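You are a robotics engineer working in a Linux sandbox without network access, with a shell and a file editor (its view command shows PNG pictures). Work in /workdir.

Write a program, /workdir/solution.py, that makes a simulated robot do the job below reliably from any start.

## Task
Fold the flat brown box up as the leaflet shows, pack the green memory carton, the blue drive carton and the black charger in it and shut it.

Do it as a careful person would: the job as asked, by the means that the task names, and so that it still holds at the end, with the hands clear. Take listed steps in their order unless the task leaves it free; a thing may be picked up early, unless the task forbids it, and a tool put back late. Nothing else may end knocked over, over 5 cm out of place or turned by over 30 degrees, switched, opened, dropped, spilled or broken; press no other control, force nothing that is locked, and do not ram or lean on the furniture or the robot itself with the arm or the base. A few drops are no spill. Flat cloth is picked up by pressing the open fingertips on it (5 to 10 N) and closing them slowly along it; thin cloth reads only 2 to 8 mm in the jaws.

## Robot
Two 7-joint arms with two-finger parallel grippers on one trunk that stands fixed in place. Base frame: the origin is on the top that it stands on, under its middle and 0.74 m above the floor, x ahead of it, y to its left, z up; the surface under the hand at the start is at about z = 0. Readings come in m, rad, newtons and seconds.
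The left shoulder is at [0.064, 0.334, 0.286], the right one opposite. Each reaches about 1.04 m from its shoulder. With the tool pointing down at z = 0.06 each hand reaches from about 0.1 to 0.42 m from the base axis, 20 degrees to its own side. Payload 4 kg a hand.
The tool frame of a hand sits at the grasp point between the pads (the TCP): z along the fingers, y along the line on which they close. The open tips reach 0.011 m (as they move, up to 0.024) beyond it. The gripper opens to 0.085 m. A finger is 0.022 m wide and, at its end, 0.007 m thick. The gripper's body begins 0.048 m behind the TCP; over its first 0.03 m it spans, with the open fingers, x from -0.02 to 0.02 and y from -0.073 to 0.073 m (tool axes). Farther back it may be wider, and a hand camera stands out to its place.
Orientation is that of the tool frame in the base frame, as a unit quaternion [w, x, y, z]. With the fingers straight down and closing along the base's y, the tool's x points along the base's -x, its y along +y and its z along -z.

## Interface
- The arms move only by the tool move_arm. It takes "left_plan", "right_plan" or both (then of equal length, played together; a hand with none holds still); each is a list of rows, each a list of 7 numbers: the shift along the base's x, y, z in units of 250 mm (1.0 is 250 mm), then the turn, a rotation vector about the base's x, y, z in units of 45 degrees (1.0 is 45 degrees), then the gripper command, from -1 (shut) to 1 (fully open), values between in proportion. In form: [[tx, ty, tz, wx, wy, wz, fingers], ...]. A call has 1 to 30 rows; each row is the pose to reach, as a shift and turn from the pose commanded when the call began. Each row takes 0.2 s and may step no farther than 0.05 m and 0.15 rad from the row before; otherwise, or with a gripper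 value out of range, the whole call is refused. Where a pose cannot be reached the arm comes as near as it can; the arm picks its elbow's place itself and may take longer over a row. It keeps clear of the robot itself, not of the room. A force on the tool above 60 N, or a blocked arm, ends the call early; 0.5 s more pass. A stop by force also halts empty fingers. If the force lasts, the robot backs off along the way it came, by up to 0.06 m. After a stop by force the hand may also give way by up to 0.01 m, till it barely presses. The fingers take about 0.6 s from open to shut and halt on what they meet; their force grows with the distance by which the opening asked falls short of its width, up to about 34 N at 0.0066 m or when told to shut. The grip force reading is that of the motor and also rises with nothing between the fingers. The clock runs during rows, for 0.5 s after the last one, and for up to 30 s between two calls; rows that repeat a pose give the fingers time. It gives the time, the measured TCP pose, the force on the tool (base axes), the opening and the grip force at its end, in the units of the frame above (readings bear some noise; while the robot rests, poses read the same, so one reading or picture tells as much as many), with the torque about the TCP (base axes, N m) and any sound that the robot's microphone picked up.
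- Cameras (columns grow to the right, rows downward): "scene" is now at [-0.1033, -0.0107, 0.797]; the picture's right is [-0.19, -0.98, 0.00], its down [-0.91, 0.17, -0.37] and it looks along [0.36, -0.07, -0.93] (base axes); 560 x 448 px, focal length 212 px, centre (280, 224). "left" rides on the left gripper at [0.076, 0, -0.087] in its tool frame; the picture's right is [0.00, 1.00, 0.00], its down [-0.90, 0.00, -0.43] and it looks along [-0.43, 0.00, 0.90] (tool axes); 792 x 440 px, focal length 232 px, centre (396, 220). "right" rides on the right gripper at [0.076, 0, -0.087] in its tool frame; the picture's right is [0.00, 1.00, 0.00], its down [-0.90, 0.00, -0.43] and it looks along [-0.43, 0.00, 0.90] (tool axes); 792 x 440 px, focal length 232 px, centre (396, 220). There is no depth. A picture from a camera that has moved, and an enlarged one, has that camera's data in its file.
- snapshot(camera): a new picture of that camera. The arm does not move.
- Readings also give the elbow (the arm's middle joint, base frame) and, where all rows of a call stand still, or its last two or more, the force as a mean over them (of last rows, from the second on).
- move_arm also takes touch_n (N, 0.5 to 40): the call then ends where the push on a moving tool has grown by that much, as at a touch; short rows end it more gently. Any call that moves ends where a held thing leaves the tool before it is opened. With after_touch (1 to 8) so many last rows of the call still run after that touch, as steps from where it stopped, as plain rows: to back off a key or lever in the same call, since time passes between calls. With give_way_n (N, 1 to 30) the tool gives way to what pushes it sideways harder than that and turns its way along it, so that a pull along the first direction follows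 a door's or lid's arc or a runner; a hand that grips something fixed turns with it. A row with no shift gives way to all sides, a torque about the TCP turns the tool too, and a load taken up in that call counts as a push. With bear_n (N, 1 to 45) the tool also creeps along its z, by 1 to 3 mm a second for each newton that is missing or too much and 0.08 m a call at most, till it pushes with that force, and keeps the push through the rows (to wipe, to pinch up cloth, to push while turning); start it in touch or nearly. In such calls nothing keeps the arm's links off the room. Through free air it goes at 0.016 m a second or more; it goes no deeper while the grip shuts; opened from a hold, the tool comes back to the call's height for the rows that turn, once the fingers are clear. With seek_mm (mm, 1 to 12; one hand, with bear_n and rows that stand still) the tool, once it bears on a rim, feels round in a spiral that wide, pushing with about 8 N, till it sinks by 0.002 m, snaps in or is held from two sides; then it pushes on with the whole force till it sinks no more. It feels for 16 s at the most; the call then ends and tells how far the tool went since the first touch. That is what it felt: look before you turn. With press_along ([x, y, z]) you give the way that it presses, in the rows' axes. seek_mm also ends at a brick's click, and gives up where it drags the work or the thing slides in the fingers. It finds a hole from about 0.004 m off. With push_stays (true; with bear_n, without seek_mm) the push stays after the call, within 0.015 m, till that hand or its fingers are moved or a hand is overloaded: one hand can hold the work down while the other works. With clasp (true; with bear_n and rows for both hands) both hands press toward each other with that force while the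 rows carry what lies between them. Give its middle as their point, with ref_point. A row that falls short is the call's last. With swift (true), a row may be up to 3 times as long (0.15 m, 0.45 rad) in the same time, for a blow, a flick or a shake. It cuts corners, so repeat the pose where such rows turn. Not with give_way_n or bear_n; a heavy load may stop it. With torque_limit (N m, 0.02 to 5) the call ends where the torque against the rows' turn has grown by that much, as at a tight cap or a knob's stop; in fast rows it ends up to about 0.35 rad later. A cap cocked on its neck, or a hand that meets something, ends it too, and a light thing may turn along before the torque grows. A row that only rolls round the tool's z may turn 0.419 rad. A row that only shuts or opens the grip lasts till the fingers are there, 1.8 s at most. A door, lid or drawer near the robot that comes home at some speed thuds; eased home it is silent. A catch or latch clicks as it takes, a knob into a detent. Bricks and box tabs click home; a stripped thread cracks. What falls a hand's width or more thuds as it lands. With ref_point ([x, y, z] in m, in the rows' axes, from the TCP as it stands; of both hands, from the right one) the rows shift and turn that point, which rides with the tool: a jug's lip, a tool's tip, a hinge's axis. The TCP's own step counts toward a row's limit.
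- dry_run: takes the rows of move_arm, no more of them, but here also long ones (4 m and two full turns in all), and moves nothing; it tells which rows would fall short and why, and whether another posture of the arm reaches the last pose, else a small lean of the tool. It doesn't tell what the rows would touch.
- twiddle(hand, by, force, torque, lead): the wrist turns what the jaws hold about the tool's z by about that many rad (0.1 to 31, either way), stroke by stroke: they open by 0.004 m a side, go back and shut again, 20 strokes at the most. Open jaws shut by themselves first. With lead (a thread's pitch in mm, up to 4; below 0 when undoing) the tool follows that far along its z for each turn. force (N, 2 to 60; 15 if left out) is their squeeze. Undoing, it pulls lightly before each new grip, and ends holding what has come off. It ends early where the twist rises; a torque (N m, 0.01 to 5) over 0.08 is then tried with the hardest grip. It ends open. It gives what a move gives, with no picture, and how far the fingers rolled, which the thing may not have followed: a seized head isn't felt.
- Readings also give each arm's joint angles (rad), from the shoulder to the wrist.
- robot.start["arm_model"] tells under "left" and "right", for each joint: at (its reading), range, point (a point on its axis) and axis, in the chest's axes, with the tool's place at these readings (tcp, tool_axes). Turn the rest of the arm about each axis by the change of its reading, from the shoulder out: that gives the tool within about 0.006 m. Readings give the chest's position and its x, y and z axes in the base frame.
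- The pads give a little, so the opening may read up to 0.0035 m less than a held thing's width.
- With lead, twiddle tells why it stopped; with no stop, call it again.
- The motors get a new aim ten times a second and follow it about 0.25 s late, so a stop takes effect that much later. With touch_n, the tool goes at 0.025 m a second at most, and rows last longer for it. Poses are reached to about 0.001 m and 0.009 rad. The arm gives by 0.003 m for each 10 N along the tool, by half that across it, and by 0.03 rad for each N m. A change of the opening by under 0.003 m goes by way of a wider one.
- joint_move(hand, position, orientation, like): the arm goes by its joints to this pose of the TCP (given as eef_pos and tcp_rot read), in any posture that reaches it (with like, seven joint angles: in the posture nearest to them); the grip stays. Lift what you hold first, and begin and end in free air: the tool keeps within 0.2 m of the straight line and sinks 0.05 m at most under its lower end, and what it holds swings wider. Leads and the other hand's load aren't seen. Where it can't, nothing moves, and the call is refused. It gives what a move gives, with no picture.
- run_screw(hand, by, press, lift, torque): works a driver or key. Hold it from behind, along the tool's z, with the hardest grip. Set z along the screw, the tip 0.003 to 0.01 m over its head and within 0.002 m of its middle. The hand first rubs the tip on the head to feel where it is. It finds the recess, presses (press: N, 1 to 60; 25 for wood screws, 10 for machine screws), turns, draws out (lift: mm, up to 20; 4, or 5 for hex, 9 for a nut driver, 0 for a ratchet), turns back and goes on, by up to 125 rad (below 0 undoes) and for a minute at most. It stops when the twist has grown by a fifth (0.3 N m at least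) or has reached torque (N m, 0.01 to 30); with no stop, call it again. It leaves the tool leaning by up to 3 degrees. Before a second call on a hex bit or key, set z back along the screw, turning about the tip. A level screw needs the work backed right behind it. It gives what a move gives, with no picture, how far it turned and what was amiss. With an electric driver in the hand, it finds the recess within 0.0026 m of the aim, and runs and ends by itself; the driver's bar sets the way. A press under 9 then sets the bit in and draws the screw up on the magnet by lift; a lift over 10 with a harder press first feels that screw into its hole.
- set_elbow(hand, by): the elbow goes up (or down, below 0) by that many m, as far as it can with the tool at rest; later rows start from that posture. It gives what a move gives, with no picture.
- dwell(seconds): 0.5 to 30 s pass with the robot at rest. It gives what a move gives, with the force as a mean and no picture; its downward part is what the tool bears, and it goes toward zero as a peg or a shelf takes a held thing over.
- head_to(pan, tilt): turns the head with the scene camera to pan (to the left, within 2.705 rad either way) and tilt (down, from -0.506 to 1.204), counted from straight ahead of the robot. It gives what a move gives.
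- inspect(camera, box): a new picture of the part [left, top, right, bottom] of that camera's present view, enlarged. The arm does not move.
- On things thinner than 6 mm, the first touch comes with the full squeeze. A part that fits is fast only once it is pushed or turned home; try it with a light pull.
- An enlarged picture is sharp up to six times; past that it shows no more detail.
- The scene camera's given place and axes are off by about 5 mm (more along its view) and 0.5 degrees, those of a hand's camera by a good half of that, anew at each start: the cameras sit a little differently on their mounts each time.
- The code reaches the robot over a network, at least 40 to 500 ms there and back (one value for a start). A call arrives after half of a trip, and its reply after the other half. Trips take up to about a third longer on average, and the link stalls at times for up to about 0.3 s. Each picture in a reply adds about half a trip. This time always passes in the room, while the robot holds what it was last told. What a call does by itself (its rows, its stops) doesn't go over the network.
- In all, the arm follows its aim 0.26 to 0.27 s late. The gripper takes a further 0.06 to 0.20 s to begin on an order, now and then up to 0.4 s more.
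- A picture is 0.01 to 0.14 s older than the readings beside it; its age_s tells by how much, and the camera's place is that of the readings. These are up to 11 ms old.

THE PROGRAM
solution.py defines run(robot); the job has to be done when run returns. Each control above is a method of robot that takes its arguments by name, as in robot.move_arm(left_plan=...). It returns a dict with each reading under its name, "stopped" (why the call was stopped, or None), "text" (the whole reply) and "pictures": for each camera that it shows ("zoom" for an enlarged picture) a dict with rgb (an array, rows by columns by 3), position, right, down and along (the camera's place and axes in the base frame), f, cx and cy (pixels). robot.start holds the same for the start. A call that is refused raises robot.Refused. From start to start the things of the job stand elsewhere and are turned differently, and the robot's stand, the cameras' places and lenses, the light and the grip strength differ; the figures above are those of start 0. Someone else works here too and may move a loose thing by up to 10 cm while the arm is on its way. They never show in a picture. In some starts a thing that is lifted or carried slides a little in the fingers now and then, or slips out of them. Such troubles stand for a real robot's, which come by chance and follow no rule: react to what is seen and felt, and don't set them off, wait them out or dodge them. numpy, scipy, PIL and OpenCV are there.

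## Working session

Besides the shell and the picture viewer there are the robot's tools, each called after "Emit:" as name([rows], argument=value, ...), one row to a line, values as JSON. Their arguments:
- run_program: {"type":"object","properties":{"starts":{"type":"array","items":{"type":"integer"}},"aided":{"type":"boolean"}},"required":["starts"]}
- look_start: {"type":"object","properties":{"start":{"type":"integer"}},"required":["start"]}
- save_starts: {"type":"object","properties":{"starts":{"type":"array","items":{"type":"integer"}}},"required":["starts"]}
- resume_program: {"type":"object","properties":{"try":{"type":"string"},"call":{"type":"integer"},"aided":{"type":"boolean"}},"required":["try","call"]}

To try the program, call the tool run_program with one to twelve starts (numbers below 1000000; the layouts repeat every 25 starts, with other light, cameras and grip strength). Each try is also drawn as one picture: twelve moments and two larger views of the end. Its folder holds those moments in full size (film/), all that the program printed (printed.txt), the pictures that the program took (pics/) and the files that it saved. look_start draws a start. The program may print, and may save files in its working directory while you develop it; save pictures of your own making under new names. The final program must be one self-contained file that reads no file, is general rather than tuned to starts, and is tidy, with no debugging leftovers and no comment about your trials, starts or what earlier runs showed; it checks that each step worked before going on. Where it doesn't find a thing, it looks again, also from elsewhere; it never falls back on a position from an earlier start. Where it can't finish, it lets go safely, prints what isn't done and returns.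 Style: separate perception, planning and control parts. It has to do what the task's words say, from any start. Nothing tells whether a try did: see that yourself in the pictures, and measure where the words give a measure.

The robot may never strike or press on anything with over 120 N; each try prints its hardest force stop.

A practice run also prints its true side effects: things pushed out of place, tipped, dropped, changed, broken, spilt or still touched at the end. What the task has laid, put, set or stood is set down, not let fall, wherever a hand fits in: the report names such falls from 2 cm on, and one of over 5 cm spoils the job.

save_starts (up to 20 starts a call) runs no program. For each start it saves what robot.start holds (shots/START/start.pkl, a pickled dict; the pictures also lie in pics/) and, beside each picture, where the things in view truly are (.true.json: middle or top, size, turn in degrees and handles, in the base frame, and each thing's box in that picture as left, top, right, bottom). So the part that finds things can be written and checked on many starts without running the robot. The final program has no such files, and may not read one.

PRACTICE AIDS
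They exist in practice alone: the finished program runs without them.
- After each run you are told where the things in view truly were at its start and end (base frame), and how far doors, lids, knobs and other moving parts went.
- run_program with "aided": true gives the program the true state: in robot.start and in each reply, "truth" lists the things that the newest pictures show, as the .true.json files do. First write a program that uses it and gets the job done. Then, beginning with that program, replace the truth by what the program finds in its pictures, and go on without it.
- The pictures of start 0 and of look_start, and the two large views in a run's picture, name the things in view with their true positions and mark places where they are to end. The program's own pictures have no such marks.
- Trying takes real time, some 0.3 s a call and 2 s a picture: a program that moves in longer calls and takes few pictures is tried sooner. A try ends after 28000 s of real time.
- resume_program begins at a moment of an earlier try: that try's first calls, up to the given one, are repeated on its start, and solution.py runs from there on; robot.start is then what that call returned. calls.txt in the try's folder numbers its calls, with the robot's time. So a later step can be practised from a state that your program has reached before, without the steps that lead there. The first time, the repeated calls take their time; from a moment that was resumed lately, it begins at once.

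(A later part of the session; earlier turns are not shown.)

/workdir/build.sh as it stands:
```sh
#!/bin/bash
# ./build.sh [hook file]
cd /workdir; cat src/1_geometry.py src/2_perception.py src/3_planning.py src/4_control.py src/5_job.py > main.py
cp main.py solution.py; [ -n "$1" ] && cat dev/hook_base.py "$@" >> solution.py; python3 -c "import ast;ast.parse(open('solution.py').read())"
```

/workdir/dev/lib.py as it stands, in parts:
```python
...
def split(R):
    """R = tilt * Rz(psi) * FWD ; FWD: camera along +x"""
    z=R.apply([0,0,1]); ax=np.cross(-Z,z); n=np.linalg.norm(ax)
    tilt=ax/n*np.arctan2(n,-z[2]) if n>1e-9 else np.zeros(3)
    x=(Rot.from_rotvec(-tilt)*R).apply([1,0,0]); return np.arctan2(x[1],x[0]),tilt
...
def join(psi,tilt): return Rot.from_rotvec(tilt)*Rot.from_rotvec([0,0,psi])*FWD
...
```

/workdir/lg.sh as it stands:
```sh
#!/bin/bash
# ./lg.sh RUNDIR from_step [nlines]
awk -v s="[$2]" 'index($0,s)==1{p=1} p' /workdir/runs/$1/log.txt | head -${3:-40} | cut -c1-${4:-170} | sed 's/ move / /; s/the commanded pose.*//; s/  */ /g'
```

Emit:
run_program(starts=[209,153,132,133,103,121,124,100,141,117], aided=true)

```text
start 209: the program ran to its end; ended at 589 s after 269 calls; force stops 0; side effects: none; picture: runs/069_start209/film.png
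truly, at the start (base frame, m): flat brown box middle [0.218, 0.041, 0.002], turned 63.0 degrees; green memory carton middle [0.198, -0.202, 0.009], turned 48.0 degrees; flat brown box inside top [0.217, 0.042, 0.003], turned 63.0 degrees; blue drive carton middle [0.079, -0.191, 0.009], turned -17.0 degrees; black charger middle [0.229, 0.443, 0.012], turned -45.0 degrees; flat brown box inner wall middle [0.343, -0.024, 0.002], turned to -0.0 degrees (shut 90.0, open 0.0); flat brown box wall top middle [0.32, -0.012, 0.002], turned to -0.0 degrees (shut 90.0, open 0.0); flat brown box front wall middle [0.298, 0.0, 0.002], turned to -0.0 degrees (shut 90.0, open 0.0); flat brown box left front ear middle [0.243, -0.112, 0.002], turned to -0.0 degrees (shut 90.0, open 0.0); flat brown box right front ear middle [0.357, 0.109, 0.002], turned to -0.0 degrees (shut 90.0, open 0.0); flat brown box left side middle [0.161, -0.069, 0.002], turned to 0.0 degrees (shut 90.0, open 0.0); flat brown box right side middle [0.275, 0.151, 0.002], turned to 0.0 degrees (shut 90.0, open 0.0); flat brown box back wall middle [0.139, 0.082, 0.002], turned to -0.0 degrees (shut 90.0, open 0.0); flat brown box left back ear middle [0.082, -0.028, 0.002], turned to 0.0 degrees (shut 90.0, open 0.0)
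truly, at the end (base frame, m): flat brown box middle [0.24, -0.042, 0.002], turned -1.0 degrees; green memory carton middle [0.298, -0.377, 0.009], turned 90.0 degrees; flat brown box inside top [0.24, -0.04, 0.003], turned -1.0 degrees; blue drive carton middle [0.309, -0.445, 0.009], turned -90.0 degrees; black charger middle [0.301, -0.526, 0.012], turned -90.0 degrees; flat brown box lid flap middle [0.243, 0.211, 0.002], turned to -0.0 degrees (shut 90.0, open 0.0); flat brown box right lid wing middle [0.356, 0.132, 0.002], turned to 0.1 degrees (shut 90.0, open 0.0); flat brown box wall top middle [0.239, -0.106, 0.047], turned to 90.6 degrees (shut 90.0, open 0.0); flat brown box front wall middle [0.239, -0.109, 0.024], turned to 89.3 degrees (shut 90.0, open 0.0); flat brown box lid middle [0.242, 0.131, 0.002], turned to -0.1 degrees (shut 90.0, open 0.0); flat brown box inner wall middle [0.239, -0.102, 0.024], turned to 88.5 degrees (shut 90.0, open 0.0); flat brown box right side middle [0.342, -0.043, 0.024], turned to 89.3 degrees (shut 90.0, open 0.0); flat brown box right back ear middle [0.317, 0.021, 0.024], turned to 88.1 degrees (shut 90.0, open 0.0); screw rack middle [0.19, -0.455, 0.007], turned 90.0 degrees; flat brown box back wall middle [0.241, 0.047, 0.002], turned to 0.1 degrees (shut 90.0, open 0.0); flat brown box left lid wing middle [0.128, 0.135, 0.002], turned to 0.0 degrees (shut 90.0, open 0.0)
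truly, parts that move: flat brown box inner wall turns from 90 (shut) to 0 (open) degrees: -0 at the start, -6.3 to 109.1 on the way, 88.5 at the end; flat brown box wall top turns from 90 (shut) to 0 (open) degrees: -0 at the start, -0 to 99 on the way, 90.6 at the end; flat brown box front wall turns from 90 (shut) to 0 (open) degrees: -0 at the start, -0.1 to 91.9 on the way, 89.3 at the end; flat brown box left front ear turns from 90 (shut) to 0 (open) degrees: -0 at the start, -3.6 to 147.4 on the way, 89.6 at the end; flat brown box right front ear turns from 90 (shut) to 0 (open) degrees: -0 at the start, -4.4 to 147 on the way, 89.6 at the end; flat brown box left side turns from 90 (shut) to 0 (open) degrees: 0 at the start, 0 to 136.2 on the way, 89.3 at the end; flat brown box right side turns from 90 (shut) to 0 (open) degrees: 0 at the start, 0 to 136.5 on the way, 89.3 at the end; flat brown box back wall turns from 90 (shut) to 0 (open) degrees: -0 at the start, -0 to 2 on the way, 0.1 at the end

start 153: the program ran to its end; ended at 593 s after 298 calls; force stops 0; side effects: none; picture: runs/069_start153/film.png
truly, at the start (base frame, m): flat brown box middle [0.271, -0.031, 0.002], turned 80.0 degrees; green memory carton middle [0.016, -0.199, 0.009], turned -125.0 degrees; flat brown box inside top [0.269, -0.03, 0.003], turned 80.0 degrees; blue drive carton middle [0.168, -0.406, 0.009], turned -4.0 degrees; black charger middle [0.204, 0.31, 0.012], turned 174.0 degrees; flat brown box inner wall middle [0.409, -0.055, 0.002], turned to -0.0 degrees (shut 90.0, open 0.0); flat brown box left front ear middle [0.339, -0.169, 0.002], turned to -0.0 degrees (shut 90.0, open 0.0); flat brown box right front ear middle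 [0.383, 0.075, 0.002], turned to -0.0 degrees (shut 90.0, open 0.0); flat brown box wall top middle [0.384, -0.051, 0.002], turned to -0.0 degrees (shut 90.0, open 0.0); flat brown box front wall middle [0.359, -0.046, 0.002], turned to -0.0 degrees (shut 90.0, open 0.0); small screwdriver middle [0.12, -0.589, 0.076], turned 90.0 degrees; flat brown box left side middle [0.249, -0.153, 0.002], turned to 0.0 degrees (shut 90.0, open 0.0); flat brown box right side middle [0.293, 0.091, 0.002], turned to 0.0 degrees (shut 90.0, open 0.0)
truly, at the end (base frame, m): flat brown box middle [0.241, -0.045, 0.002], turned 1.0 degrees; green memory carton middle [0.361, -0.448, 0.009], turned 91.0 degrees; flat brown box inside top [0.241, -0.044, 0.003], turned 1.0 degrees; blue drive carton middle [0.293, -0.375, 0.009], turned 90.0 degrees; black charger middle [0.332, -0.529, 0.012], turned 90.0 degrees; flat brown box right lid wing middle [0.353, 0.132, 0.002], turned to 0.0 degrees (shut 90.0, open 0.0); flat brown box lid flap middle [0.238, 0.208, 0.002], turned to -0.0 degrees (shut 90.0, open 0.0); flat brown box wall top middle [0.242, -0.109, 0.047], turned to 89.5 degrees (shut 90.0, open 0.0); flat brown box front wall middle [0.242, -0.112, 0.024], turned to 89.3 degrees (shut 90.0, open 0.0); flat brown box inner wall middle [0.241, -0.105, 0.025], turned to 89.6 degrees (shut 90.0, open 0.0); flat brown box lid middle [0.239, 0.128, 0.002], turned to -0.1 degrees (shut 90.0, open 0.0); flat brown box right side middle [0.343, -0.044, 0.024], turned to 89.2 degrees (shut 90.0, open 0.0); flat brown box right back ear middle [0.317, 0.021, 0.024], turned to 85.6 degrees (shut 90.0, open 0.0); flat brown box back wall middle [0.24, 0.044, 0.002], turned to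 0.1 degrees (shut 90.0, open 0.0); flat brown box left lid wing middle [0.125, 0.13, 0.002], turned to 0.1 degrees (shut 90.0, open 0.0); flat brown box left side middle [0.139, -0.046, 0.024], turned to 89.2 degrees (shut 90.0, open 0.0)
truly, parts that move: flat brown box inner wall turns from 90 (shut) to 0 (open) degrees: -0 at the start, -4.8 to 109.5 on the way, 89.6 at the end; flat brown box left front ear turns from 90 (shut) to 0 (open) degrees: -0 at the start, -5.5 to 147.4 on the way, 89.6 at the end; flat brown box right front ear turns from 90 (shut) to 0 (open) degrees: -0 at the start, -1.6 to 147.5 on the way, 89.6 at the end; flat brown box wall top turns from 90 (shut) to 0 (open) degrees: -0 at the start, -0 to 98.8 on the way, 89.5 at the end; flat brown box front wall turns from 90 (shut) to 0 (open) degrees: -0 at the start, -0.1 to 90.8 on the way, 89.3 at the end; flat brown box left side turns from 90 (shut) to 0 (open) degrees: 0 at the start, 0 to 136.8 on the way, 89.2 at the end; flat brown box right side turns from 90 (shut) to 0 (open) degrees: 0 at the start, -0.1 to 135.1 on the way, 89.2 at the end; flat brown box right back ear turns from 90 (shut) to 0 (open) degrees: 0 at the start, -1.6 to 153.2 on the way, 85.6 at the end
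roll the inner wall over and latch it: forced abort

start 132: the program ran to its end; ended at 583 s after 290 calls; force stops 0; side effects: none; picture: runs/069_start132/film.png
truly, at the start (base frame, m): flat brown box middle [0.209, 0.06, 0.002], turned 96.0 degrees; green memory carton middle [0.183, -0.207, 0.009], turned -156.0 degrees; flat brown box inside top [0.207, 0.06, 0.003], turned 96.0 degrees; blue drive carton middle [0.061, -0.209, 0.009], turned -80.0 degrees; black charger middle [0.19, 0.451, 0.012], turned -146.0 degrees; flat brown box left front ear middle [0.313, -0.053, 0.002], turned to -0.0 degrees (shut 90.0, open 0.0); flat brown box inner wall middle [0.349, 0.075, 0.002], turned to -0.0 degrees (shut 90.0, open 0.0); flat brown box wall top middle [0.324, 0.072, 0.002], turned to -0.0 degrees (shut 90.0, open 0.0); flat brown box front wall middle [0.298, 0.07, 0.002], turned to -0.0 degrees (shut 90.0, open 0.0); flat brown box left side middle [0.222, -0.063, 0.002], turned to 0.0 degrees (shut 90.0, open 0.0); flat brown box left back ear middle [0.134, -0.072, 0.002], turned to 0.0 degrees (shut 90.0, open 0.0); flat brown box right front ear middle [0.287, 0.193, 0.002], turned to -0.0 degrees (shut 90.0, open 0.0); flat brown box back wall middle [0.12, 0.051, 0.002], turned to -0.0 degrees (shut 90.0, open 0.0); flat brown box right side middle [0.196, 0.184, 0.002], turned to 0.0 degrees (shut 90.0, open 0.0); flat brown box left lid wing middle [0.046, -0.071, 0.002], turned to 0.0 degrees (shut 90.0, open 0.0)
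truly, at the end (base frame, m): flat brown box middle [0.242, -0.038, 0.002], turned 0.0 degrees; green memory carton middle [0.3, -0.377, 0.009], turned 90.0 degrees; flat brown box inside top [0.242, -0.036, 0.003], turned 0.0 degrees; blue drive carton middle [0.308, -0.444, 0.009], turned -95.0 degrees; black charger middle [0.301, -0.528, 0.012], turned -90.0 degrees; flat brown box lid flap middle [0.243, 0.215, 0.002], turned to -0.0 degrees (shut 90.0, open 0.0); flat brown box right lid wing middle [0.357, 0.138, 0.002], turned to 0.0 degrees (shut 90.0, open 0.0); flat brown box wall top middle [0.242, -0.101, 0.047], turned to 90.8 degrees (shut 90.0, open 0.0); flat brown box lid middle [0.243, 0.135, 0.002], turned to -0.0 degrees (shut 90.0, open 0.0); flat brown box front wall middle [0.242, -0.105, 0.024], turned to 89.3 degrees (shut 90.0, open 0.0); flat brown box inner wall middle [0.242, -0.098, 0.024], turned to 88.3 degrees (shut 90.0, open 0.0); flat brown box right side middle [0.344, -0.038, 0.024], turned to 89.3 degrees (shut 90.0, open 0.0); flat brown box right back ear middle [0.319, 0.026, 0.024], turned to 87.9 degrees (shut 90.0, open 0.0); flat brown box back wall middle [0.242, 0.051, 0.002], turned to 0.0 degrees (shut 90.0, open 0.0); screw rack middle [0.19, -0.455, 0.007], turned 90.0 degrees; flat brown box left lid wing middle [0.129, 0.139, 0.002], turned to 0.1 degrees (shut 90.0, open 0.0)
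truly, parts that move: flat brown box left front ear turns from 90 (shut) to 0 (open) degrees: -0 at the start, -1.5 to 147.8 on the way, 89.6 at the end; flat brown box inner wall turns from 90 (shut) to 0 (open) degrees: -0 at the start, -6.4 to 108 on the way, 88.3 at the end; flat brown box wall top turns from 90 (shut) to 0 (open) degrees: -0 at the start, -0 to 98.8 on the way, 90.8 at the end; flat brown box front wall turns from 90 (shut) to 0 (open) degrees: -0 at the start, -0.1 to 92 on the way, 89.3 at the end; flat brown box left side turns from 90 (shut) to 0 (open) degrees: 0 at the start, 0 to 135 on the way, 89.3 at the end; flat brown box left back ear turns from 90 (shut) to 0 (open) degrees: 0 at the start, -1.4 to 152.8 on the way, 87.5 at the end; flat brown box right front ear turns from 90 (shut) to 0 (open) degrees: -0 at the start, -1.5 to 146.9 on the way, 89.6 at the end; flat brown box back wall turns from 90 (shut) to 0 (open) degrees: -0 at the start, -0.2 to 1.8 on the way, 0 at the end
raise the front wall: the edge of the card did not go into the jaws

start 133: the program ran to its end; ended at 559 s after 295 calls; force stops 0; side effects: none; picture: runs/069_start133/film.png
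truly, at the start (base frame, m): flat brown box middle [0.146, -0.141, 0.002], turned -87.0 degrees; green memory carton middle [0.13, 0.224, 0.009], turned -96.0 degrees; flat brown box inside top [0.148, -0.141, 0.003], turned -87.0 degrees; blue drive carton middle [0.181, 0.129, 0.009], turned 79.0 degrees; black charger middle [0.203, -0.407, 0.012], turned 162.0 degrees; leaflet middle [0.529, -0.175, 0.133], turned -91.0 degrees; hole punch lever middle [0.52, -0.592, 0.058], turned to -0.0 degrees (shut 0.0, open 16.0); rubber stamp middle [0.56, -0.45, 0.039], turned -110.0 degrees; hole punch middle [0.53, -0.59, 0.019], turned -82.0 degrees; flat brown box lid flap middle [0.399, -0.129, 0.002], turned to 0.0 degrees (shut 90.0, open 0.0); flat brown box left lid wing middle [0.317, -0.019, 0.002], turned to 0.0 degrees (shut 90.0, open 0.0); flat brown box lid middle [0.319, -0.133, 0.002], turned to -0.0 degrees (shut 90.0, open 0.0); flat brown box right lid wing middle [0.327, -0.246, 0.002], turned to 0.0 degrees (shut 90.0, open 0.0); flat brown box right back ear middle [0.241, -0.261, 0.002], turned to 0.0 degrees (shut 90.0, open 0.0); flat brown box back wall middle [0.236, -0.137, 0.002], turned to -0.0 degrees (shut 90.0, open 0.0); flat brown box left back ear middle [0.229, -0.013, 0.002], turned to 0.0 degrees (shut 90.0, open 0.0)
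truly, at the end (base frame, m): flat brown box middle [0.245, 0.04, 0.002], turned -180.0 degrees; green memory carton middle [0.348, 0.448, 0.009], turned -90.0 degrees; flat brown box inside top [0.245, 0.038, 0.003], turned -180.0 degrees; blue drive carton middle [0.321, 0.373, 0.009], turned 90.0 degrees; black charger middle [0.339, 0.527, 0.012], turned -90.0 degrees; leaflet middle [0.529, -0.175, 0.133], turned -91.0 degrees; small screwdriver middle [0.231, 0.439, 0.076], turned -90.0 degrees; flat brown box lid flap middle [0.246, -0.213, 0.002], turned to 0.0 degrees (shut 90.0, open 0.0); flat brown box left lid wing middle [0.359, -0.136, 0.002], turned to 0.0 degrees (shut 90.0, open 0.0); duct tape middle [0.53, 0.31, 0.024], turned -90.0 degrees; flat brown box wall top middle [0.244, 0.103, 0.047], turned to 90.6 degrees (shut 90.0, open 0.0); flat brown box lid middle [0.245, -0.134, 0.002], turned to -0.1 degrees (shut 90.0, open 0.0); flat brown box front wall middle [0.244, 0.106, 0.024], turned to 89.3 degrees (shut 90.0, open 0.0); flat brown box inner wall middle [0.244, 0.099, 0.024], turned to 88.5 degrees (shut 90.0, open 0.0); screwdriver stand middle [0.23, 0.44, 0.023], turned -90.0 degrees; flat brown box left side middle [0.346, 0.04, 0.024], turned to 89.3 degrees (shut 90.0, open 0.0)
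truly, parts that move: hole punch lever turns from 0 (shut) to 16 (open) degrees: -0 at the start, -0 to -0 on the way, -0 at the end; flat brown box lid flap turns from 90 (shut) to 0 (open) degrees: 0 at the start, 0 to 0 on the way, 0 at the end; flat brown box left lid wing turns from 90 (shut) to 0 (open) degrees: 0 at the start, 0 to 0 on the way, 0 at the end; flat brown box lid turns from 90 (shut) to 0 (open) degrees: -0 at the start, -0.2 to -0 on the way, -0.1 at the end; flat brown box right lid wing turns from 90 (shut) to 0 (open) degrees: 0 at the start, 0 to 0 on the way, 0 at the end; flat brown box right back ear turns from 90 (shut) to 0 (open) degrees: 0 at the start, -6.6 to 149.9 on the way, 87.1 at the end; flat brown box back wall turns from 90 (shut) to 0 (open) degrees: -0 at the start, -0 to 2.8 on the way, 0 at the end; flat brown box left back ear turns from 90 (shut) to 0 (open) degrees: 0 at the start, -1.3 to 153.2 on the way, 87.8 at the end

start 103: the program ran to its end; ended at 546 s after 270 calls; force stops 0; side effects: none; picture: runs/069_start103/film.png
truly, at the start (base frame, m): flat brown box middle [0.271, -0.031, 0.002], turned 80.0 degrees; green memory carton middle [0.016, -0.199, 0.009], turned -125.0 degrees; flat brown box inside top [0.269, -0.03, 0.003], turned 80.0 degrees; blue drive carton middle [0.168, -0.406, 0.009], turned -4.0 degrees; black charger middle [0.204, 0.31, 0.012], turned 174.0 degrees; flat brown box right front ear middle [0.383, 0.075, 0.002], turned to -0.0 degrees (shut 90.0, open 0.0); flat brown box inner wall middle [0.409, -0.055, 0.002], turned to -0.0 degrees (shut 90.0, open 0.0); flat brown box wall top middle [0.384, -0.051, 0.002], turned to -0.0 degrees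 (shut 90.0, open 0.0); flat brown box front wall middle [0.359, -0.046, 0.002], turned to -0.0 degrees (shut 90.0, open 0.0); flat brown box right side middle [0.293, 0.091, 0.002], turned to 0.0 degrees (shut 90.0, open 0.0); flat brown box left front ear middle [0.339, -0.169, 0.002], turned to -0.0 degrees (shut 90.0, open 0.0); small screwdriver middle [0.12, -0.589, 0.076], turned 90.0 degrees; flat brown box left side middle [0.249, -0.153, 0.002], turned to 0.0 degrees (shut 90.0, open 0.0)
truly, at the end (base frame, m): flat brown box middle [0.244, -0.036, 0.002], turned 0.0 degrees; green memory carton middle [0.359, -0.446, 0.009], turned 91.0 degrees; flat brown box inside top [0.244, -0.034, 0.003], turned 0.0 degrees; blue drive carton middle [0.289, -0.374, 0.009], turned 90.0 degrees; black charger middle [0.341, -0.531, 0.012], turned -90.0 degrees; flat brown box lid flap middle [0.244, 0.217, 0.002], turned to -0.0 degrees (shut 90.0, open 0.0); flat brown box right lid wing middle [0.358, 0.14, 0.002], turned to 0.0 degrees (shut 90.0, open 0.0); flat brown box wall top middle [0.244, -0.099, 0.047], turned to 88.8 degrees (shut 90.0, open 0.0); flat brown box lid middle [0.244, 0.138, 0.002], turned to -0.0 degrees (shut 90.0, open 0.0); flat brown box front wall middle [0.244, -0.103, 0.024], turned to 89.3 degrees (shut 90.0, open 0.0); flat brown box inner wall middle [0.244, -0.095, 0.025], turned to 90.3 degrees (shut 90.0, open 0.0); flat brown box right side middle [0.346, -0.036, 0.024], turned to 89.2 degrees (shut 90.0, open 0.0); flat brown box right back ear middle [0.321, 0.029, 0.024], turned to 86.1 degrees (shut 90.0, open 0.0); flat brown box back wall middle [0.244, 0.054, 0.002], turned to 0.0 degrees (shut 90.0, open 0.0); flat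 brown box left lid wing middle [0.13, 0.14, 0.002], turned to 0.0 degrees (shut 90.0, open 0.0); flat brown box left back ear middle [0.168, 0.029, 0.024], turned to 87.0 degrees (shut 90.0, open 0.0)
truly, parts that move: flat brown box right front ear turns from 90 (shut) to 0 (open) degrees: -0 at the start, -3.1 to 145.7 on the way, 89.6 at the end; flat brown box inner wall turns from 90 (shut) to 0 (open) degrees: -0 at the start, -5.9 to 110.1 on the way, 90.3 at the end; flat brown box wall top turns from 90 (shut) to 0 (open) degrees: -0 at the start, -0 to 99 on the way, 88.8 at the end; flat brown box front wall turns from 90 (shut) to 0 (open) degrees: -0 at the start, -0.1 to 91.1 on the way, 89.3 at the end; flat brown box right side turns from 90 (shut) to 0 (open) degrees: 0 at the start, 0 to 135.9 on the way, 89.2 at the end; flat brown box left front ear turns from 90 (shut) to 0 (open) degrees: -0 at the start, -8.7 to 148.6 on the way, 89.6 at the end; flat brown box left side turns from 90 (shut) to 0 (open) degrees: 0 at the start, 0 to 138.6 on the way, 89.2 at the end; flat brown box right back ear turns from 90 (shut) to 0 (open) degrees: 0 at the start, -3.1 to 149.1 on the way, 86.1 at the end

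start 121: the program ran to its end; ended at 497 s after 267 calls; force stops 0; side effects: none; picture: runs/069_start121/film.png
truly, at the start (base frame, m): flat brown box middle [0.226, -0.075, 0.002], turned 86.0 degrees; green memory carton middle [0.286, -0.289, 0.009], turned 174.0 degrees; flat brown box inside top [0.224, -0.075, 0.003], turned 86.0 degrees; blue drive carton middle [0.186, -0.314, 0.009], turned 177.0 degrees; black charger middle [0.243, 0.182, 0.012], turned -90.0 degrees; flat brown box right front ear middle [0.326, 0.042, 0.002], turned to -0.0 degrees (shut 90.0, open 0.0); flat brown box inner wall middle [0.366, -0.085, 0.002], turned to 0.0 degrees (shut 90.0, open 0.0); flat brown box wall top middle [0.341, -0.083, 0.002], turned to -0.0 degrees (shut 90.0, open 0.0); flat brown box front wall middle [0.315, -0.081, 0.002], turned to -0.0 degrees (shut 90.0, open 0.0); flat brown box right side middle [0.235, 0.049, 0.002], turned to 0.0 degrees (shut 90.0, open 0.0); flat brown box left front ear middle [0.309, -0.205, 0.002], turned to -0.0 degrees (shut 90.0, open 0.0); flat brown box right back ear middle [0.146, 0.055, 0.002], turned to 0.0 degrees (shut 90.0, open 0.0); flat brown box back wall middle [0.137, -0.069, 0.002], turned to -0.0 degrees (shut 90.0, open 0.0); flat brown box left side middle [0.217, -0.199, 0.002], turned to 0.0 degrees (shut 90.0, open 0.0); flat brown box left back ear middle [0.129, -0.192, 0.002], turned to 0.0 degrees (shut 90.0, open 0.0); flat brown box right lid wing middle [0.058, 0.051, 0.002], turned to 0.0 degrees (shut 90.0, open 0.0)
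truly, at the end (base frame, m): flat brown box middle [0.239, -0.044, 0.002], turned -1.0 degrees; green memory carton middle [0.3, -0.376, 0.009], turned 90.0 degrees; flat brown box inside top [0.239, -0.042, 0.003], turned -1.0 degrees; blue drive carton middle [0.3, -0.444, 0.009], turned 89.0 degrees; black charger middle [0.334, -0.529, 0.012], turned -90.0 degrees; flat brown box lid flap middle [0.242, 0.209, 0.002], turned to -0.0 degrees (shut 90.0, open 0.0); flat brown box right lid wing middle [0.355, 0.131, 0.002], turned to 0.0 degrees (shut 90.0, open 0.0); flat brown box wall top middle [0.238, -0.107, 0.047], turned to 90.7 degrees (shut 90.0, open 0.0); flat brown box front wall middle [0.238, -0.11, 0.024], turned to 89.3 degrees (shut 90.0, open 0.0); flat brown box lid middle [0.241, 0.13, 0.002], turned to -0.1 degrees (shut 90.0, open 0.0); flat brown box inner wall middle [0.238, -0.103, 0.024], turned to 88.4 degrees (shut 90.0, open 0.0); flat brown box right side middle [0.34, -0.045, 0.024], turned to 89.3 degrees (shut 90.0, open 0.0); flat brown box right back ear middle [0.316, 0.02, 0.024], turned to 88.0 degrees (shut 90.0, open 0.0); flat brown box back wall middle [0.24, 0.046, 0.002], turned to 0.1 degrees (shut 90.0, open 0.0); flat brown box left lid wing middle [0.127, 0.134, 0.002], turned to 0.1 degrees (shut 90.0, open 0.0); flat brown box left back ear middle [0.163, 0.022, 0.024], turned to 87.8 degrees (shut 90.0, open 0.0)
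truly, parts that move: flat brown box right front ear turns from 90 (shut) to 0 (open) degrees: -0 at the start, -0 to 149.1 on the way, 89.6 at the end; flat brown box inner wall turns from 90 (shut) to 0 (open) degrees: 0 at the start, -6.8 to 109.1 on the way, 88.4 at the end; flat brown box wall top turns from 90 (shut) to 0 (open) degrees: -0 at the start, -0 to 99 on the way, 90.7 at the end; flat brown box front wall turns from 90 (shut) to 0 (open) degrees: -0 at the start, -0.1 to 92.1 on the way, 89.3 at the end; flat brown box right side turns from 90 (shut) to 0 (open) degrees: 0 at the start, 0 to 132.9 on the way, 89.3 at the end; flat brown box left front ear turns from 90 (shut) to 0 (open) degrees: -0 at the start, -4.5 to 147 on the way, 89.6 at the end; flat brown box right back ear turns from 90 (shut) to 0 (open) degrees: 0 at the start, 0 to 151.3 on the way, 88 at the end; flat brown box back wall turns from 90 (shut) to 0 (open) degrees: -0 at the start, -0.4 to 2.6 on the way, 0.1 at the end

start 124: the program ran to its end; ended at 644 s after 294 calls; force stops 0; side effects: none; picture: runs/069_start124/film.png
truly, at the start (base frame, m): flat brown box middle [0.23, -0.005, 0.002], turned 66.0 degrees; green memory carton middle [0.208, -0.256, 0.009], turned -42.0 degrees; flat brown box inside top [0.228, -0.005, 0.003], turned 66.0 degrees; blue drive carton middle [0.041, -0.156, 0.009], turned -31.0 degrees; black charger middle [0.178, 0.257, 0.012], turned -73.0 degrees; flat brown box right front ear middle [0.364, 0.072, 0.002], turned to -0.0 degrees (shut 90.0, open 0.0); flat brown box right side middle [0.28, 0.109, 0.002], turned to 0.0 degrees (shut 90.0, open 0.0); flat brown box inner wall middle [0.359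, -0.062, 0.002], turned to -0.0 degrees (shut 90.0, open 0.0); flat brown box wall top middle [0.335, -0.051, 0.002], turned to -0.0 degrees (shut 90.0, open 0.0); flat brown box front wall middle [0.312, -0.041, 0.002], turned to -0.0 degrees (shut 90.0, open 0.0); flat brown box left front ear middle [0.264, -0.156, 0.002], turned to -0.0 degrees (shut 90.0, open 0.0); flat brown box right back ear middle [0.198, 0.144, 0.002], turned to 0.0 degrees (shut 90.0, open 0.0); flat brown box back wall middle [0.148, 0.031, 0.002], turned to -0.0 degrees (shut 90.0, open 0.0); flat brown box left side middle [0.18, -0.119, 0.002], turned to 0.0 degrees (shut 90.0, open 0.0); flat brown box right lid wing middle [0.114, 0.17, 0.002], turned to 0.0 degrees (shut 90.0, open 0.0); screw rack middle [0.19, -0.555, 0.007], turned 90.0 degrees
truly, at the end (base frame, m): flat brown box middle [0.244, -0.039, 0.002], turned 0.0 degrees; green memory carton middle [0.301, -0.376, 0.009], turned -90.0 degrees; flat brown box inside top [0.244, -0.037, 0.003], turned 0.0 degrees; blue drive carton middle [0.3, -0.445, 0.009], turned -89.0 degrees; black charger middle [0.298, -0.527, 0.012], turned -91.0 degrees; flat brown box lid flap middle [0.245, 0.214, 0.002], turned to -0.0 degrees (shut 90.0, open 0.0); flat brown box right lid wing middle [0.359, 0.137, 0.002], turned to 0.1 degrees (shut 90.0, open 0.0); flat brown box wall top middle [0.244, -0.102, 0.046], turned to 91.3 degrees (shut 90.0, open 0.0); flat brown box lid middle [0.245, 0.135, 0.002], turned to -0.0 degrees (shut 90.0, open 0.0); flat brown box front wall middle [0.244, -0.105, 0.024], turned to 89.3 degrees (shut 90.0, open 0.0); flat brown box inner wall middle [0.244, -0.098, 0.024], turned to 87.8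 degrees (shut 90.0, open 0.0); flat brown box right side middle [0.346, -0.039, 0.024], turned to 89.4 degrees (shut 90.0, open 0.0); flat brown box right back ear middle [0.321, 0.028, 0.024], turned to 82.2 degrees (shut 90.0, open 0.0); flat brown box back wall middle [0.245, 0.051, 0.002], turned to 0.0 degrees (shut 90.0, open 0.0); flat brown box left lid wing middle [0.131, 0.138, 0.002], turned to 0.0 degrees (shut 90.0, open 0.0); flat brown box left back ear middle [0.168, 0.025, 0.024], turned to 89.7 degrees (shut 90.0, open 0.0)
truly, parts that move: flat brown box right front ear turns from 90 (shut) to 0 (open) degrees: -0 at the start, -2.2 to 145.3 on the way, 89.6 at the end; flat brown box right side turns from 90 (shut) to 0 (open) degrees: 0 at the start, 0 to 135.4 on the way, 89.4 at the end; flat brown box inner wall turns from 90 (shut) to 0 (open) degrees: -0 at the start, -6.9 to 109.7 on the way, 87.8 at the end; flat brown box wall top turns from 90 (shut) to 0 (open) degrees: -0 at the start, -0 to 99 on the way, 91.3 at the end; flat brown box front wall turns from 90 (shut) to 0 (open) degrees: -0 at the start, -0.1 to 92.5 on the way, 89.3 at the end; flat brown box left front ear turns from 90 (shut) to 0 (open) degrees: -0 at the start, -2.2 to 149.4 on the way, 89.6 at the end; flat brown box right back ear turns from 90 (shut) to 0 (open) degrees: 0 at the start, -2.1 to 149 on the way, 82.2 at the end; flat brown box back wall turns from 90 (shut) to 0 (open) degrees: -0 at the start, -0.2 to 2.5 on the way, 0 at the end
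clear the bench: a move was stopped: stopped in row 15 (right hand): the held thing left the tool; the commanded pose is now the measured one

start 100: the program ran to its end; ended at 644 s after 303 calls; force stops 0; side effects: none; picture: runs/069_start100/film.png
truly, at the start (base frame, m): flat brown box middle [0.151, -0.158, 0.002], turned -84.0 degrees; green memory carton middle [0.135, 0.138, 0.009], turned 39.0 degrees; flat brown box inside top [0.153, -0.158, 0.003], turned -84.0 degrees; blue drive carton middle [0.324, 0.077, 0.009], turned -166.0 degrees; black charger middle [0.166, -0.354, 0.012], turned -40.0 degrees; hole punch lever middle [0.52, -0.591, 0.058], turned to -0.0 degrees (shut 0.0, open 16.0); leaflet middle [0.533, -0.133, 0.133], turned -87.0 degrees; flat brown box left lid wing middle [0.314, -0.026, 0.002], turned to 0.0 degrees (shut 90.0, open 0.0); flat brown box lid flap middle [0.402, -0.131, 0.002], turned to 0.0 degrees (shut 90.0, open 0.0); rubber stamp middle [0.56, -0.45, 0.039], turned -110.0 degrees; hole punch middle [0.53, -0.59, 0.019], turned -82.0 degrees; flat brown box lid middle [0.323, -0.139, 0.002], turned to -0.0 degrees (shut 90.0, open 0.0); flat brown box left back ear middle [0.226, -0.025, 0.002], turned to 0.0 degrees (shut 90.0, open 0.0); flat brown box back wall middle [0.24, -0.148, 0.002], turned to -0.0 degrees (shut 90.0, open 0.0); flat brown box right lid wing middle [0.338, -0.252, 0.002], turned to 0.0 degrees (shut 90.0, open 0.0); flat brown box left side middle [0.138, -0.035, 0.002], turned to 0.0 degrees (shut 90.0, open 0.0)
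truly, at the end (base frame, m): flat brown box middle [0.244, 0.043, 0.002], turned -179.0 degrees; green memory carton middle [0.342, 0.447, 0.009], turned -90.0 degrees; flat brown box inside top [0.244, 0.041, 0.003], turned -179.0 degrees; blue drive carton middle [0.32, 0.374, 0.009], turned -90.0 degrees; black charger middle [0.349, 0.526, 0.012], turned -90.0 degrees; small screwdriver middle [0.231, 0.439, 0.076], turned -90.0 degrees; flat brown box lid flap middle [0.247, -0.21, 0.002], turned to 0.0 degrees (shut 90.0, open 0.0); leaflet middle [0.533, -0.133, 0.133], turned -87.0 degrees; flat brown box left lid wing middle [0.36, -0.132, 0.002], turned to 0.2 degrees (shut 90.0, open 0.0); duct tape middle [0.53, 0.31, 0.024], turned -90.0 degrees; flat brown box wall top middle [0.243, 0.106, 0.046], turned to 92.6 degrees (shut 90.0, open 0.0); flat brown box front wall middle [0.243, 0.11, 0.024], turned to 89.4 degrees (shut 90.0, open 0.0); flat brown box lid middle [0.246, -0.13, 0.002], turned to -0.0 degrees (shut 90.0, open 0.0); flat brown box inner wall middle [0.243, 0.103, 0.024], turned to 86.5 degrees (shut 90.0, open 0.0); screwdriver stand middle [0.23, 0.44, 0.023], turned -90.0 degrees; flat brown box left side middle [0.346, 0.044, 0.024], turned to 89.5 degrees (shut 90.0, open 0.0)
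truly, parts that move: hole punch lever turns from 0 (shut) to 16 (open) degrees: -0 at the start, -0 to -0 on the way, -0 at the end; flat brown box left lid wing turns from 90 (shut) to 0 (open) degrees: 0 at the start, 0 to 0.3 on the way, 0.2 at the end; flat brown box lid flap turns from 90 (shut) to 0 (open) degrees: 0 at the start, 0 to 0 on the way, 0 at the end; flat brown box lid turns from 90 (shut) to 0 (open) degrees: -0 at the start, -0.2 to -0 on the way, -0 at the end; flat brown box left back ear turns from 90 (shut) to 0 (open) degrees: 0 at the start, -3.2 to 152.3 on the way, 78 at the end; flat brown box back wall turns from 90 (shut) to 0 (open) degrees: -0 at the start, -0 to 2.4 on the way, 0 at the end; flat brown box right lid wing turns from 90 (shut) to 0 (open) degrees: 0 at the start, -0.1 to 0 on the way, 0 at the end; flat brown box left side turns from 90 (shut) to 0 (open) degrees: 0 at the start, 0 to 136 on the way, 89.5 at the end

start 141: the program ran to its end; ended at 563 s after 270 calls; force stops 0; side effects: none; picture: runs/069_start141/film.png
truly, at the start (base frame, m): flat brown box middle [0.248, -0.078, 0.002], turned 62.0 degrees; green memory carton middle [0.166, -0.291, 0.009], turned -49.0 degrees; flat brown box inside top [0.247, -0.077, 0.003], turned 62.0 degrees; blue drive carton middle [0.009, -0.194, 0.009], turned -44.0 degrees; black charger middle [0.197, 0.227, 0.012], turned 13.0 degrees; flat brown box right front ear middle [0.387, -0.011, 0.002], turned to -0.0 degrees (shut 90.0, open 0.0); flat brown box right side middle [0.306, 0.032, 0.002], turned to 0.0 degrees (shut 90.0, open 0.0); flat brown box right back ear middle [0.227, 0.073, 0.002], turned to 0.0 degrees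 (shut 90.0, open 0.0); flat brown box front wall middle [0.327, -0.119, 0.002], turned to -0.0 degrees (shut 90.0, open 0.0); flat brown box wall top middle [0.35, -0.131, 0.002], turned to -0.0 degrees (shut 90.0, open 0.0); flat brown box inner wall middle [0.373, -0.143, 0.002], turned to -0.0 degrees (shut 90.0, open 0.0); screw rack middle [0.24, -0.605, 0.007], turned 90.0 degrees; flat brown box back wall middle [0.169, -0.037, 0.002], turned to -0.0 degrees (shut 90.0, open 0.0); flat brown box right lid wing middle [0.145, 0.104, 0.002], turned to 0.0 degrees (shut 90.0, open 0.0); small screwdriver middle [0.12, -0.589, 0.076], turned 90.0 degrees; flat brown box left front ear middle [0.272, -0.231, 0.002], turned to -0.0 degrees (shut 90.0, open 0.0)
truly, at the end (base frame, m): flat brown box middle [0.243, -0.042, 0.002], turned -1.0 degrees; green memory carton middle [0.299, -0.378, 0.009], turned -90.0 degrees; flat brown box inside top [0.243, -0.04, 0.003], turned -1.0 degrees; blue drive carton middle [0.351, -0.446, 0.009], turned -92.0 degrees; black charger middle [0.343, -0.529, 0.012], turned 90.0 degrees; flat brown box lid flap middle [0.246, 0.211, 0.002], turned to -0.0 degrees (shut 90.0, open 0.0); flat brown box right lid wing middle [0.359, 0.133, 0.002], turned to 0.0 degrees (shut 90.0, open 0.0); flat brown box wall top middle [0.242, -0.105, 0.046], turned to 92.2 degrees (shut 90.0, open 0.0); flat brown box front wall middle [0.242, -0.109, 0.024], turned to 89.4 degrees (shut 90.0, open 0.0); flat brown box lid middle [0.245, 0.131, 0.002], turned to -0.2 degrees (shut 90.0, open 0.0); flat brown box inner wall middle [0.243, -0.102, 0.024], turned to 86.9 degrees (shut 90.0, open 0.0); flat brown box right side middle [0.345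, -0.043, 0.024], turned to 89.4 degrees (shut 90.0, open 0.0); flat brown box right back ear middle [0.32, 0.022, 0.024], turned to 87.3 degrees (shut 90.0, open 0.0); flat brown box back wall middle [0.244, 0.047, 0.002], turned to 0.1 degrees (shut 90.0, open 0.0); flat brown box left lid wing middle [0.131, 0.135, 0.002], turned to 0.0 degrees (shut 90.0, open 0.0); flat brown box left back ear middle [0.167, 0.025, 0.024], turned to 83.7 degrees (shut 90.0, open 0.0)
truly, parts that move: flat brown box right front ear turns from 90 (shut) to 0 (open) degrees: -0 at the start, -2 to 147.2 on the way, 89.6 at the end; flat brown box right side turns from 90 (shut) to 0 (open) degrees: 0 at the start, 0 to 135.3 on the way, 89.4 at the end; flat brown box right back ear turns from 90 (shut) to 0 (open) degrees: 0 at the start, -2 to 149.6 on the way, 87.3 at the end; flat brown box front wall turns from 90 (shut) to 0 (open) degrees: -0 at the start, -0.1 to 91.6 on the way, 89.4 at the end; flat brown box wall top turns from 90 (shut) to 0 (open) degrees: -0 at the start, -0 to 99 on the way, 92.2 at the end; flat brown box inner wall turns from 90 (shut) to 0 (open) degrees: -0 at the start, -5.8 to 106.8 on the way, 86.9 at the end; flat brown box back wall turns from 90 (shut) to 0 (open) degrees: -0 at the start, -0 to 1.7 on the way, 0.1 at the end; flat brown box right lid wing turns from 90 (shut) to 0 (open) degrees: 0 at the start, 0 to 0 on the way, 0 at the end

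start 117: the program ran to its end; ended at 597 s after 272 calls; force stops 0; side effects: none; picture: runs/069_start117/film.png
truly, at the start (base frame, m): flat brown box middle [0.207, 0.038, 0.002], turned 69.0 degrees; green memory carton middle [0.157, -0.302, 0.009], turned -159.0 degrees; flat brown box inside top [0.205, 0.039, 0.003], turned 69.0 degrees; blue drive carton middle [0.088, -0.147, 0.009], turned -3.0 degrees; black charger middle [0.227, 0.266, 0.012], turned -150.0 degrees; flat brown box right front ear middle [0.337, 0.12, 0.002], turned to -0.0 degrees (shut 90.0, open 0.0); flat brown box inner wall middle [0.338, -0.013, 0.002], turned to -0.0 degrees (shut 90.0, open 0.0); flat brown box wall top middle [0.314, -0.004, 0.002], turned to -0.0 degrees (shut 90.0, open 0.0); flat brown box front wall middle [0.29, 0.006, 0.002], turned to -0.0 degrees (shut 90.0, open 0.0); flat brown box right side middle [0.252, 0.154, 0.002], turned to 0.0 degrees (shut 90.0, open 0.0); flat brown box right back ear middle [0.169, 0.186, 0.002], turned to 0.0 degrees (shut 90.0, open 0.0); flat brown box left front ear middle [0.247, -0.111, 0.002], turned to -0.0 degrees (shut 90.0, open 0.0); flat brown box back wall middle [0.124, 0.071, 0.002], turned to -0.0 degrees (shut 90.0, open 0.0); flat brown box left side middle [0.161, -0.077, 0.002], turned to 0.0 degrees (shut 90.0, open 0.0)
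truly, at the end (base frame, m): flat brown box middle [0.239, -0.039, 0.002], turned 0.0 degrees; green memory carton middle [0.299, -0.374, 0.009], turned 89.0 degrees; flat brown box inside top [0.239, -0.037, 0.003], turned 0.0 degrees; blue drive carton middle [0.298, -0.446, 0.009], turned -90.0 degrees; black charger middle [0.298, -0.527, 0.012], turned 90.0 degrees; flat brown box right lid wing middle [0.353, 0.137, 0.002], turned to 0.0 degrees (shut 90.0, open 0.0); flat brown box lid flap middle [0.239, 0.214, 0.002], turned to -0.0 degrees (shut 90.0, open 0.0); flat brown box wall top middle [0.238, -0.102, 0.047], turned to 89.8 degrees (shut 90.0, open 0.0); flat brown box front wall middle [0.238, -0.106, 0.024], turned to 89.3 degrees (shut 90.0, open 0.0); flat brown box lid middle [0.239, 0.135, 0.002], turned to -0.0 degrees (shut 90.0, open 0.0); flat brown box inner wall middle [0.238, -0.098, 0.024], turned to 89.3 degrees (shut 90.0, open 0.0); flat brown box right side middle [0.34, -0.039, 0.024], turned to 89.2 degrees (shut 90.0, open 0.0); flat brown box right back ear middle [0.315, 0.025, 0.024], turned to 89.4 degrees (shut 90.0, open 0.0); flat brown box back wall middle [0.239, 0.051, 0.002], turned to 0.0 degrees (shut 90.0, open 0.0); flat brown box left lid wing middle [0.125, 0.138, 0.002], turned to 0.1 degrees (shut 90.0, open 0.0); flat brown box left back ear middle [0.162, 0.024, 0.024], turned to 92.3 degrees (shut 90.0, open 0.0)
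truly, parts that move: flat brown box right front ear turns from 90 (shut) to 0 (open) degrees: -0 at the start, -7.4 to 143.7 on the way, 89.6 at the end; flat brown box inner wall turns from 90 (shut) to 0 (open) degrees: -0 at the start, -6.1 to 109 on the way, 89.3 at the end; flat brown box wall top turns from 90 (shut) to 0 (open) degrees: -0 at the start, -0 to 99.1 on the way, 89.8 at the end; flat brown box front wall turns from 90 (shut) to 0 (open) degrees: -0 at the start, -0.1 to 91.2 on the way, 89.3 at the end; flat brown box right side turns from 90 (shut) to 0 (open) degrees: 0 at the start, 0 to 138 on the way, 89.2 at the end; flat brown box right back ear turns from 90 (shut) to 0 (open) degrees: 0 at the start, -7.4 to 153.2 on the way, 89.4 at the end; flat brown box left front ear turns from 90 (shut) to 0 (open) degrees: -0 at the start, -0 to 145.9 on the way, 89.6 at the end; flat brown box back wall turns from 90 (shut) to 0 (open) degrees: -0 at the start, -0.2 to 1.7 on the way, 0 at the end
```

```bash
cd /workdir; cat > dev/latchstat.py <<'E'
import glob,re,sys
for d in sorted(sum([glob.glob('/workdir/runs/%s*'%a) for a in sys.argv[1:]],[])):
    try: L=open(d+'/log.txt').read()
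    except: continue
    m=re.search(r'^\[10\].*?(?=^\[11\]|\Z)',L,re.S|re.M)
    if not m: continue
    out=[]
    lines=m.group(0).split('\n')
    def st(l):
        a=re.search(r'<(\S+) (\S+) (\S+) tab (\S+),(\S+)> ff(\d+)',l); g=re.findall(r'F\[(\S+)\] g(\S+)',l)
        g=max(g,key=lambda q:float(q[1]))
        return [*map(float,a.groups()[:3]),int(g[0].split(',')[2]),float(g[1]),int(a.group(6))]
    for i,l in enumerate(lines):
        nxt=lines[i+1] if i+1<len(lines) else ''
        if 'dwel bend' in l: out.append('B%.0f'%st(l)[1])
        if 'roll_inner' in l and 'roll_inner' not in nxt: out.append('R %.0f/%.0f/%.0f F%d g%.0f |'%tuple(st(l)[:5]))
        if 'squeeze' in l: s=st(l); out.append('%.0f:%d:g%.0f%s'%(s[0]+s[1]+s[2]-180,s[3],s[4],'!' if 'left the' in l else ''))
        if 'dwel seat' in l: out.append('| Q %.0f/%.0f/%.0f F%d g%.0f ff%d'%(*st(l)[:5],st(lines[i-1])[5]))
        if 'click' in l: out.append('CLICK')
        if 'let_go' in l and 'let_go' not in nxt: out.append('\n    LETGO')
    print(d.split('/')[-1].replace('_start','_'),' '.join(out))
E
python3 dev/latchstat.py 069; ./lg.sh 069_start132 9 36 130 | tail -26
```

```text
069_100 B97 R 91/95/15 F11 g43 | 35:6:g36 46:8:g32 56:5:g28 65:6:g23 66:4:g21 67:0:g21 68:-7:g20 70:-8:g20 79:-4:g15 88:-1:g11 91:0:g9 CLICK | Q 90/79/101 F11 g10 ff10
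069_103 B90 R 91/98/13 F9 g42 | 32:4:g39! 42:11:g37 48:3:g31! 50:4:g31 62:8:g24 66:10:g23 68:6:g21 68:0:g20 72:0:g18 75:-1:g17 90:-1:g10 CLICK | Q 90/80/100 F18 g10 ff14
069_117 B96 R 91/95/16 F15 g45 | 42:11:g38 50:8:g31 62:8:g26 66:12:g23 67:8:g22 67:2:g22 67:-4:g22 68:-9:g21 84:0:g12 88:0:g10 88:0:g10 90:-1:g9 CLICK | Q 90/80/101 F16 g9 ff11
069_121 B94 R 91/95/14 F12 g43 | 34:7:g36 45:10:g31 57:9:g27 65:9:g23 67:9:g21 68:2:g20 68:0:g20 69:0:g20 87:1:g11 91:1:g10 CLICK | Q 90/79/101 F13 g10 ff10
069_124 B90 R 91/96/16 F14 g42 | 42:10:g37 51:10:g29 60:8:g26 66:13:g22 67:8:g21 68:4:g20 72:0:g19 76:1:g16 90:0:g9 CLICK | Q 90/80/101 F16 g9 ff15
069_132 B90 R 91/93/15 F14 g44 | 41:8:g37 50:0:g29! 48:6:g31 59:5:g27 66:8:g23 66:4:g21 66:-1:g21 68:-6:g20 70:-7:g20 87:-4:g11 91:-3:g9 CLICK | Q 90/80/101 F10 g10 ff9
069_133 B92 R 91/94/16 F17 g44 | 39:1:g36! 39:2:g36 48:6:g31 60:12:g25 66:9:g22 67:10:g21 67:5:g21 67:-1:g20 67:-6:g20 83:0:g13 90:3:g9 CLICK | Q 90/80/101 F17 g10 ff13
069_141 B93 R 91/96/13 F12 g42 | 36:10:g36 45:0:g31! 48:8:g30 58:8:g26 66:14:g23 66:10:g21 68:3:g20 69:-3:g20 71:-4:g19 90:0:g9 CLICK | Q 90/80/101 F17 g9 ff12
069_153 B95 R 91/94/23 F11 g42 | 36:1:g37! 38:4:g36 49:7:g31 62:4:g26 66:13:g23 68:7:g21 69:8:g20 
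    LETGO B69 R 87/73/51 F2 g40 | 40:1:g38 52:0:g30! 53:2:g30 62:4:g27 68:5:g22 72:2:g19 88:2:g11 90:-5:g9 90:-10:g9 CLICK | Q 90/80/100 F17 g9 ff16
069_209 B91 R 91/96/17 F8 g41 | 31:2:g36! 38:5:g36 50:4:g31 60:6:g26 66:10:g22 71:6:g19 82:5:g14 90:4:g9 90:-3:g9 CLICK | Q 90/80/101 F19 g10 ff19
199 hold:1894 l[250,2,29] F[0,0,1] g0.0 stopped in row 7 (left hand): the force on the tool changed by as much | [0.243, -0.
200 hold:1894 l[250,2,28] F[1,3,15] g0.0 | [0.243, -0.038] 0.0 
203 wedge:1900 r[250,-220,28] F[0,0,0] g0.0 | [0.243, -0.038] 0.0 
204 wedge:1901 r[250,-218,24] F[0,1,1] g0.0 | [0.243, -0.038] 0.0 
205 wedge:1904 r[250,-210,24] F[2,-18,1] g0.0 | [0.243, -0.038] 0.0 
206 dwel wedge:1905 l[250,3,28] F[0,4,36] g0.0 r[250,-209,24] F[2,-16,0] g0.0 | [0.242, -0.037] 0.0 
207 raise_front:1979 r[249,-190,68] F[1,-9,3] g0.0 | [0.242, -0.037] 0.0 iw=15 wt=33 fw=5
208 dwel raise_front:1980 l[250,3,28] F[0,5,36] g0.0 r[249,-189,68] F[0,-7,3] g0.0 | [0.242, -0.037] 0.0 wt=35
209 raise_front:1981 r[250,-221,97] F[1,0,1] g0.0 | [0.242, -0.037] 0.0 iw=-1 wt=13 fw=0
210 raise_front:1987 r[248,-222,99] F[0,0,0] g43.8 | [0.242, -0.037] 0.0 
211 raise_front:1988 r[247,-224,38] F[-1,0,1] g43.8 | [0.242, -0.037] 0.0 
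212 raise_front:1989 r[248,-192,38] F[0,-2,1] g43.9 stopped in row 9 (right hand): the force on the tool changed by as muc |
213 let_go:1680 r[248,-191,38] F[0,1,1] g59.5 | [0.242, -0.037] 0.0 
214 let_go:1681 r[259,-222,75] F[-1,0,0] g59.9 | [0.242, -0.037] 0.0 
215 let_go:1686 l[359,269,198] F[0,-1,1] g0.0 r[360,-271,211] F[-1,0,0] g0.0 | [0.242, -0.037] 0.0 
 #218 look (242,-37,-0.1) err -0.2,-0.4,-0.1 fw 1/-0 wt 10/14 iw 2/-0
219 hold:1894 l[251,1,40] F[0,-1,0] g0.0 | [0.242, -0.037] 0.0 
220 hold:1894 l[251,2,29] F[1,1,1] g0.0 stopped in row 6 (left hand): the force on the tool changed by as much | [0.242, -0.
221 hold:1894 l[251,2,28] F[1,2,16] g0.0 | [0.242, -0.037] 0.0 
224 wedge:1900 r[248,-218,36] F[0,0,0] g0.0 | [0.242, -0.037] 0.0 
225 wedge:1901 r[248,-218,30] F[0,-1,0] g0.0 | [0.242, -0.038] 0.0 
226 wedge:1904 r[249,-208,31] F[2,-11,3] g0.0 | [0.242, -0.038] 0.0 
227 dwel wedge:1905 l[251,2,28] F[1,6,35] g0.0 r[249,-208,31] F[2,-10,3] g0.0 | [0.242, -0.038] 0.0 
228 raise_front:1979 r[249,-188,63] F[-1,-7,3] g0.0 | [0.242, -0.037] 0.0 iw=12 wt=42 fw=4
229 dwel raise_front:1980 l[251,2,28] F[1,5,36] g0.0 r[249,-188,63] F[-1,-6,3] g0.0 | [0.242, -0.037] 0.0 
230 raise_front:1981 r[249,-222,95] F[0,-1,0] g0.0 | [0.242, -0.037] 0.0 iw=1 wt=20 fw=-0
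```

```bash
cd /workdir; ./build.sh; cmp main.py solution.py && echo clean; mkdir -p dev/src_070; cp src/* dev/src_070/; awk 'length>120' solution.py | wc -l
```

```text
clean
0
```

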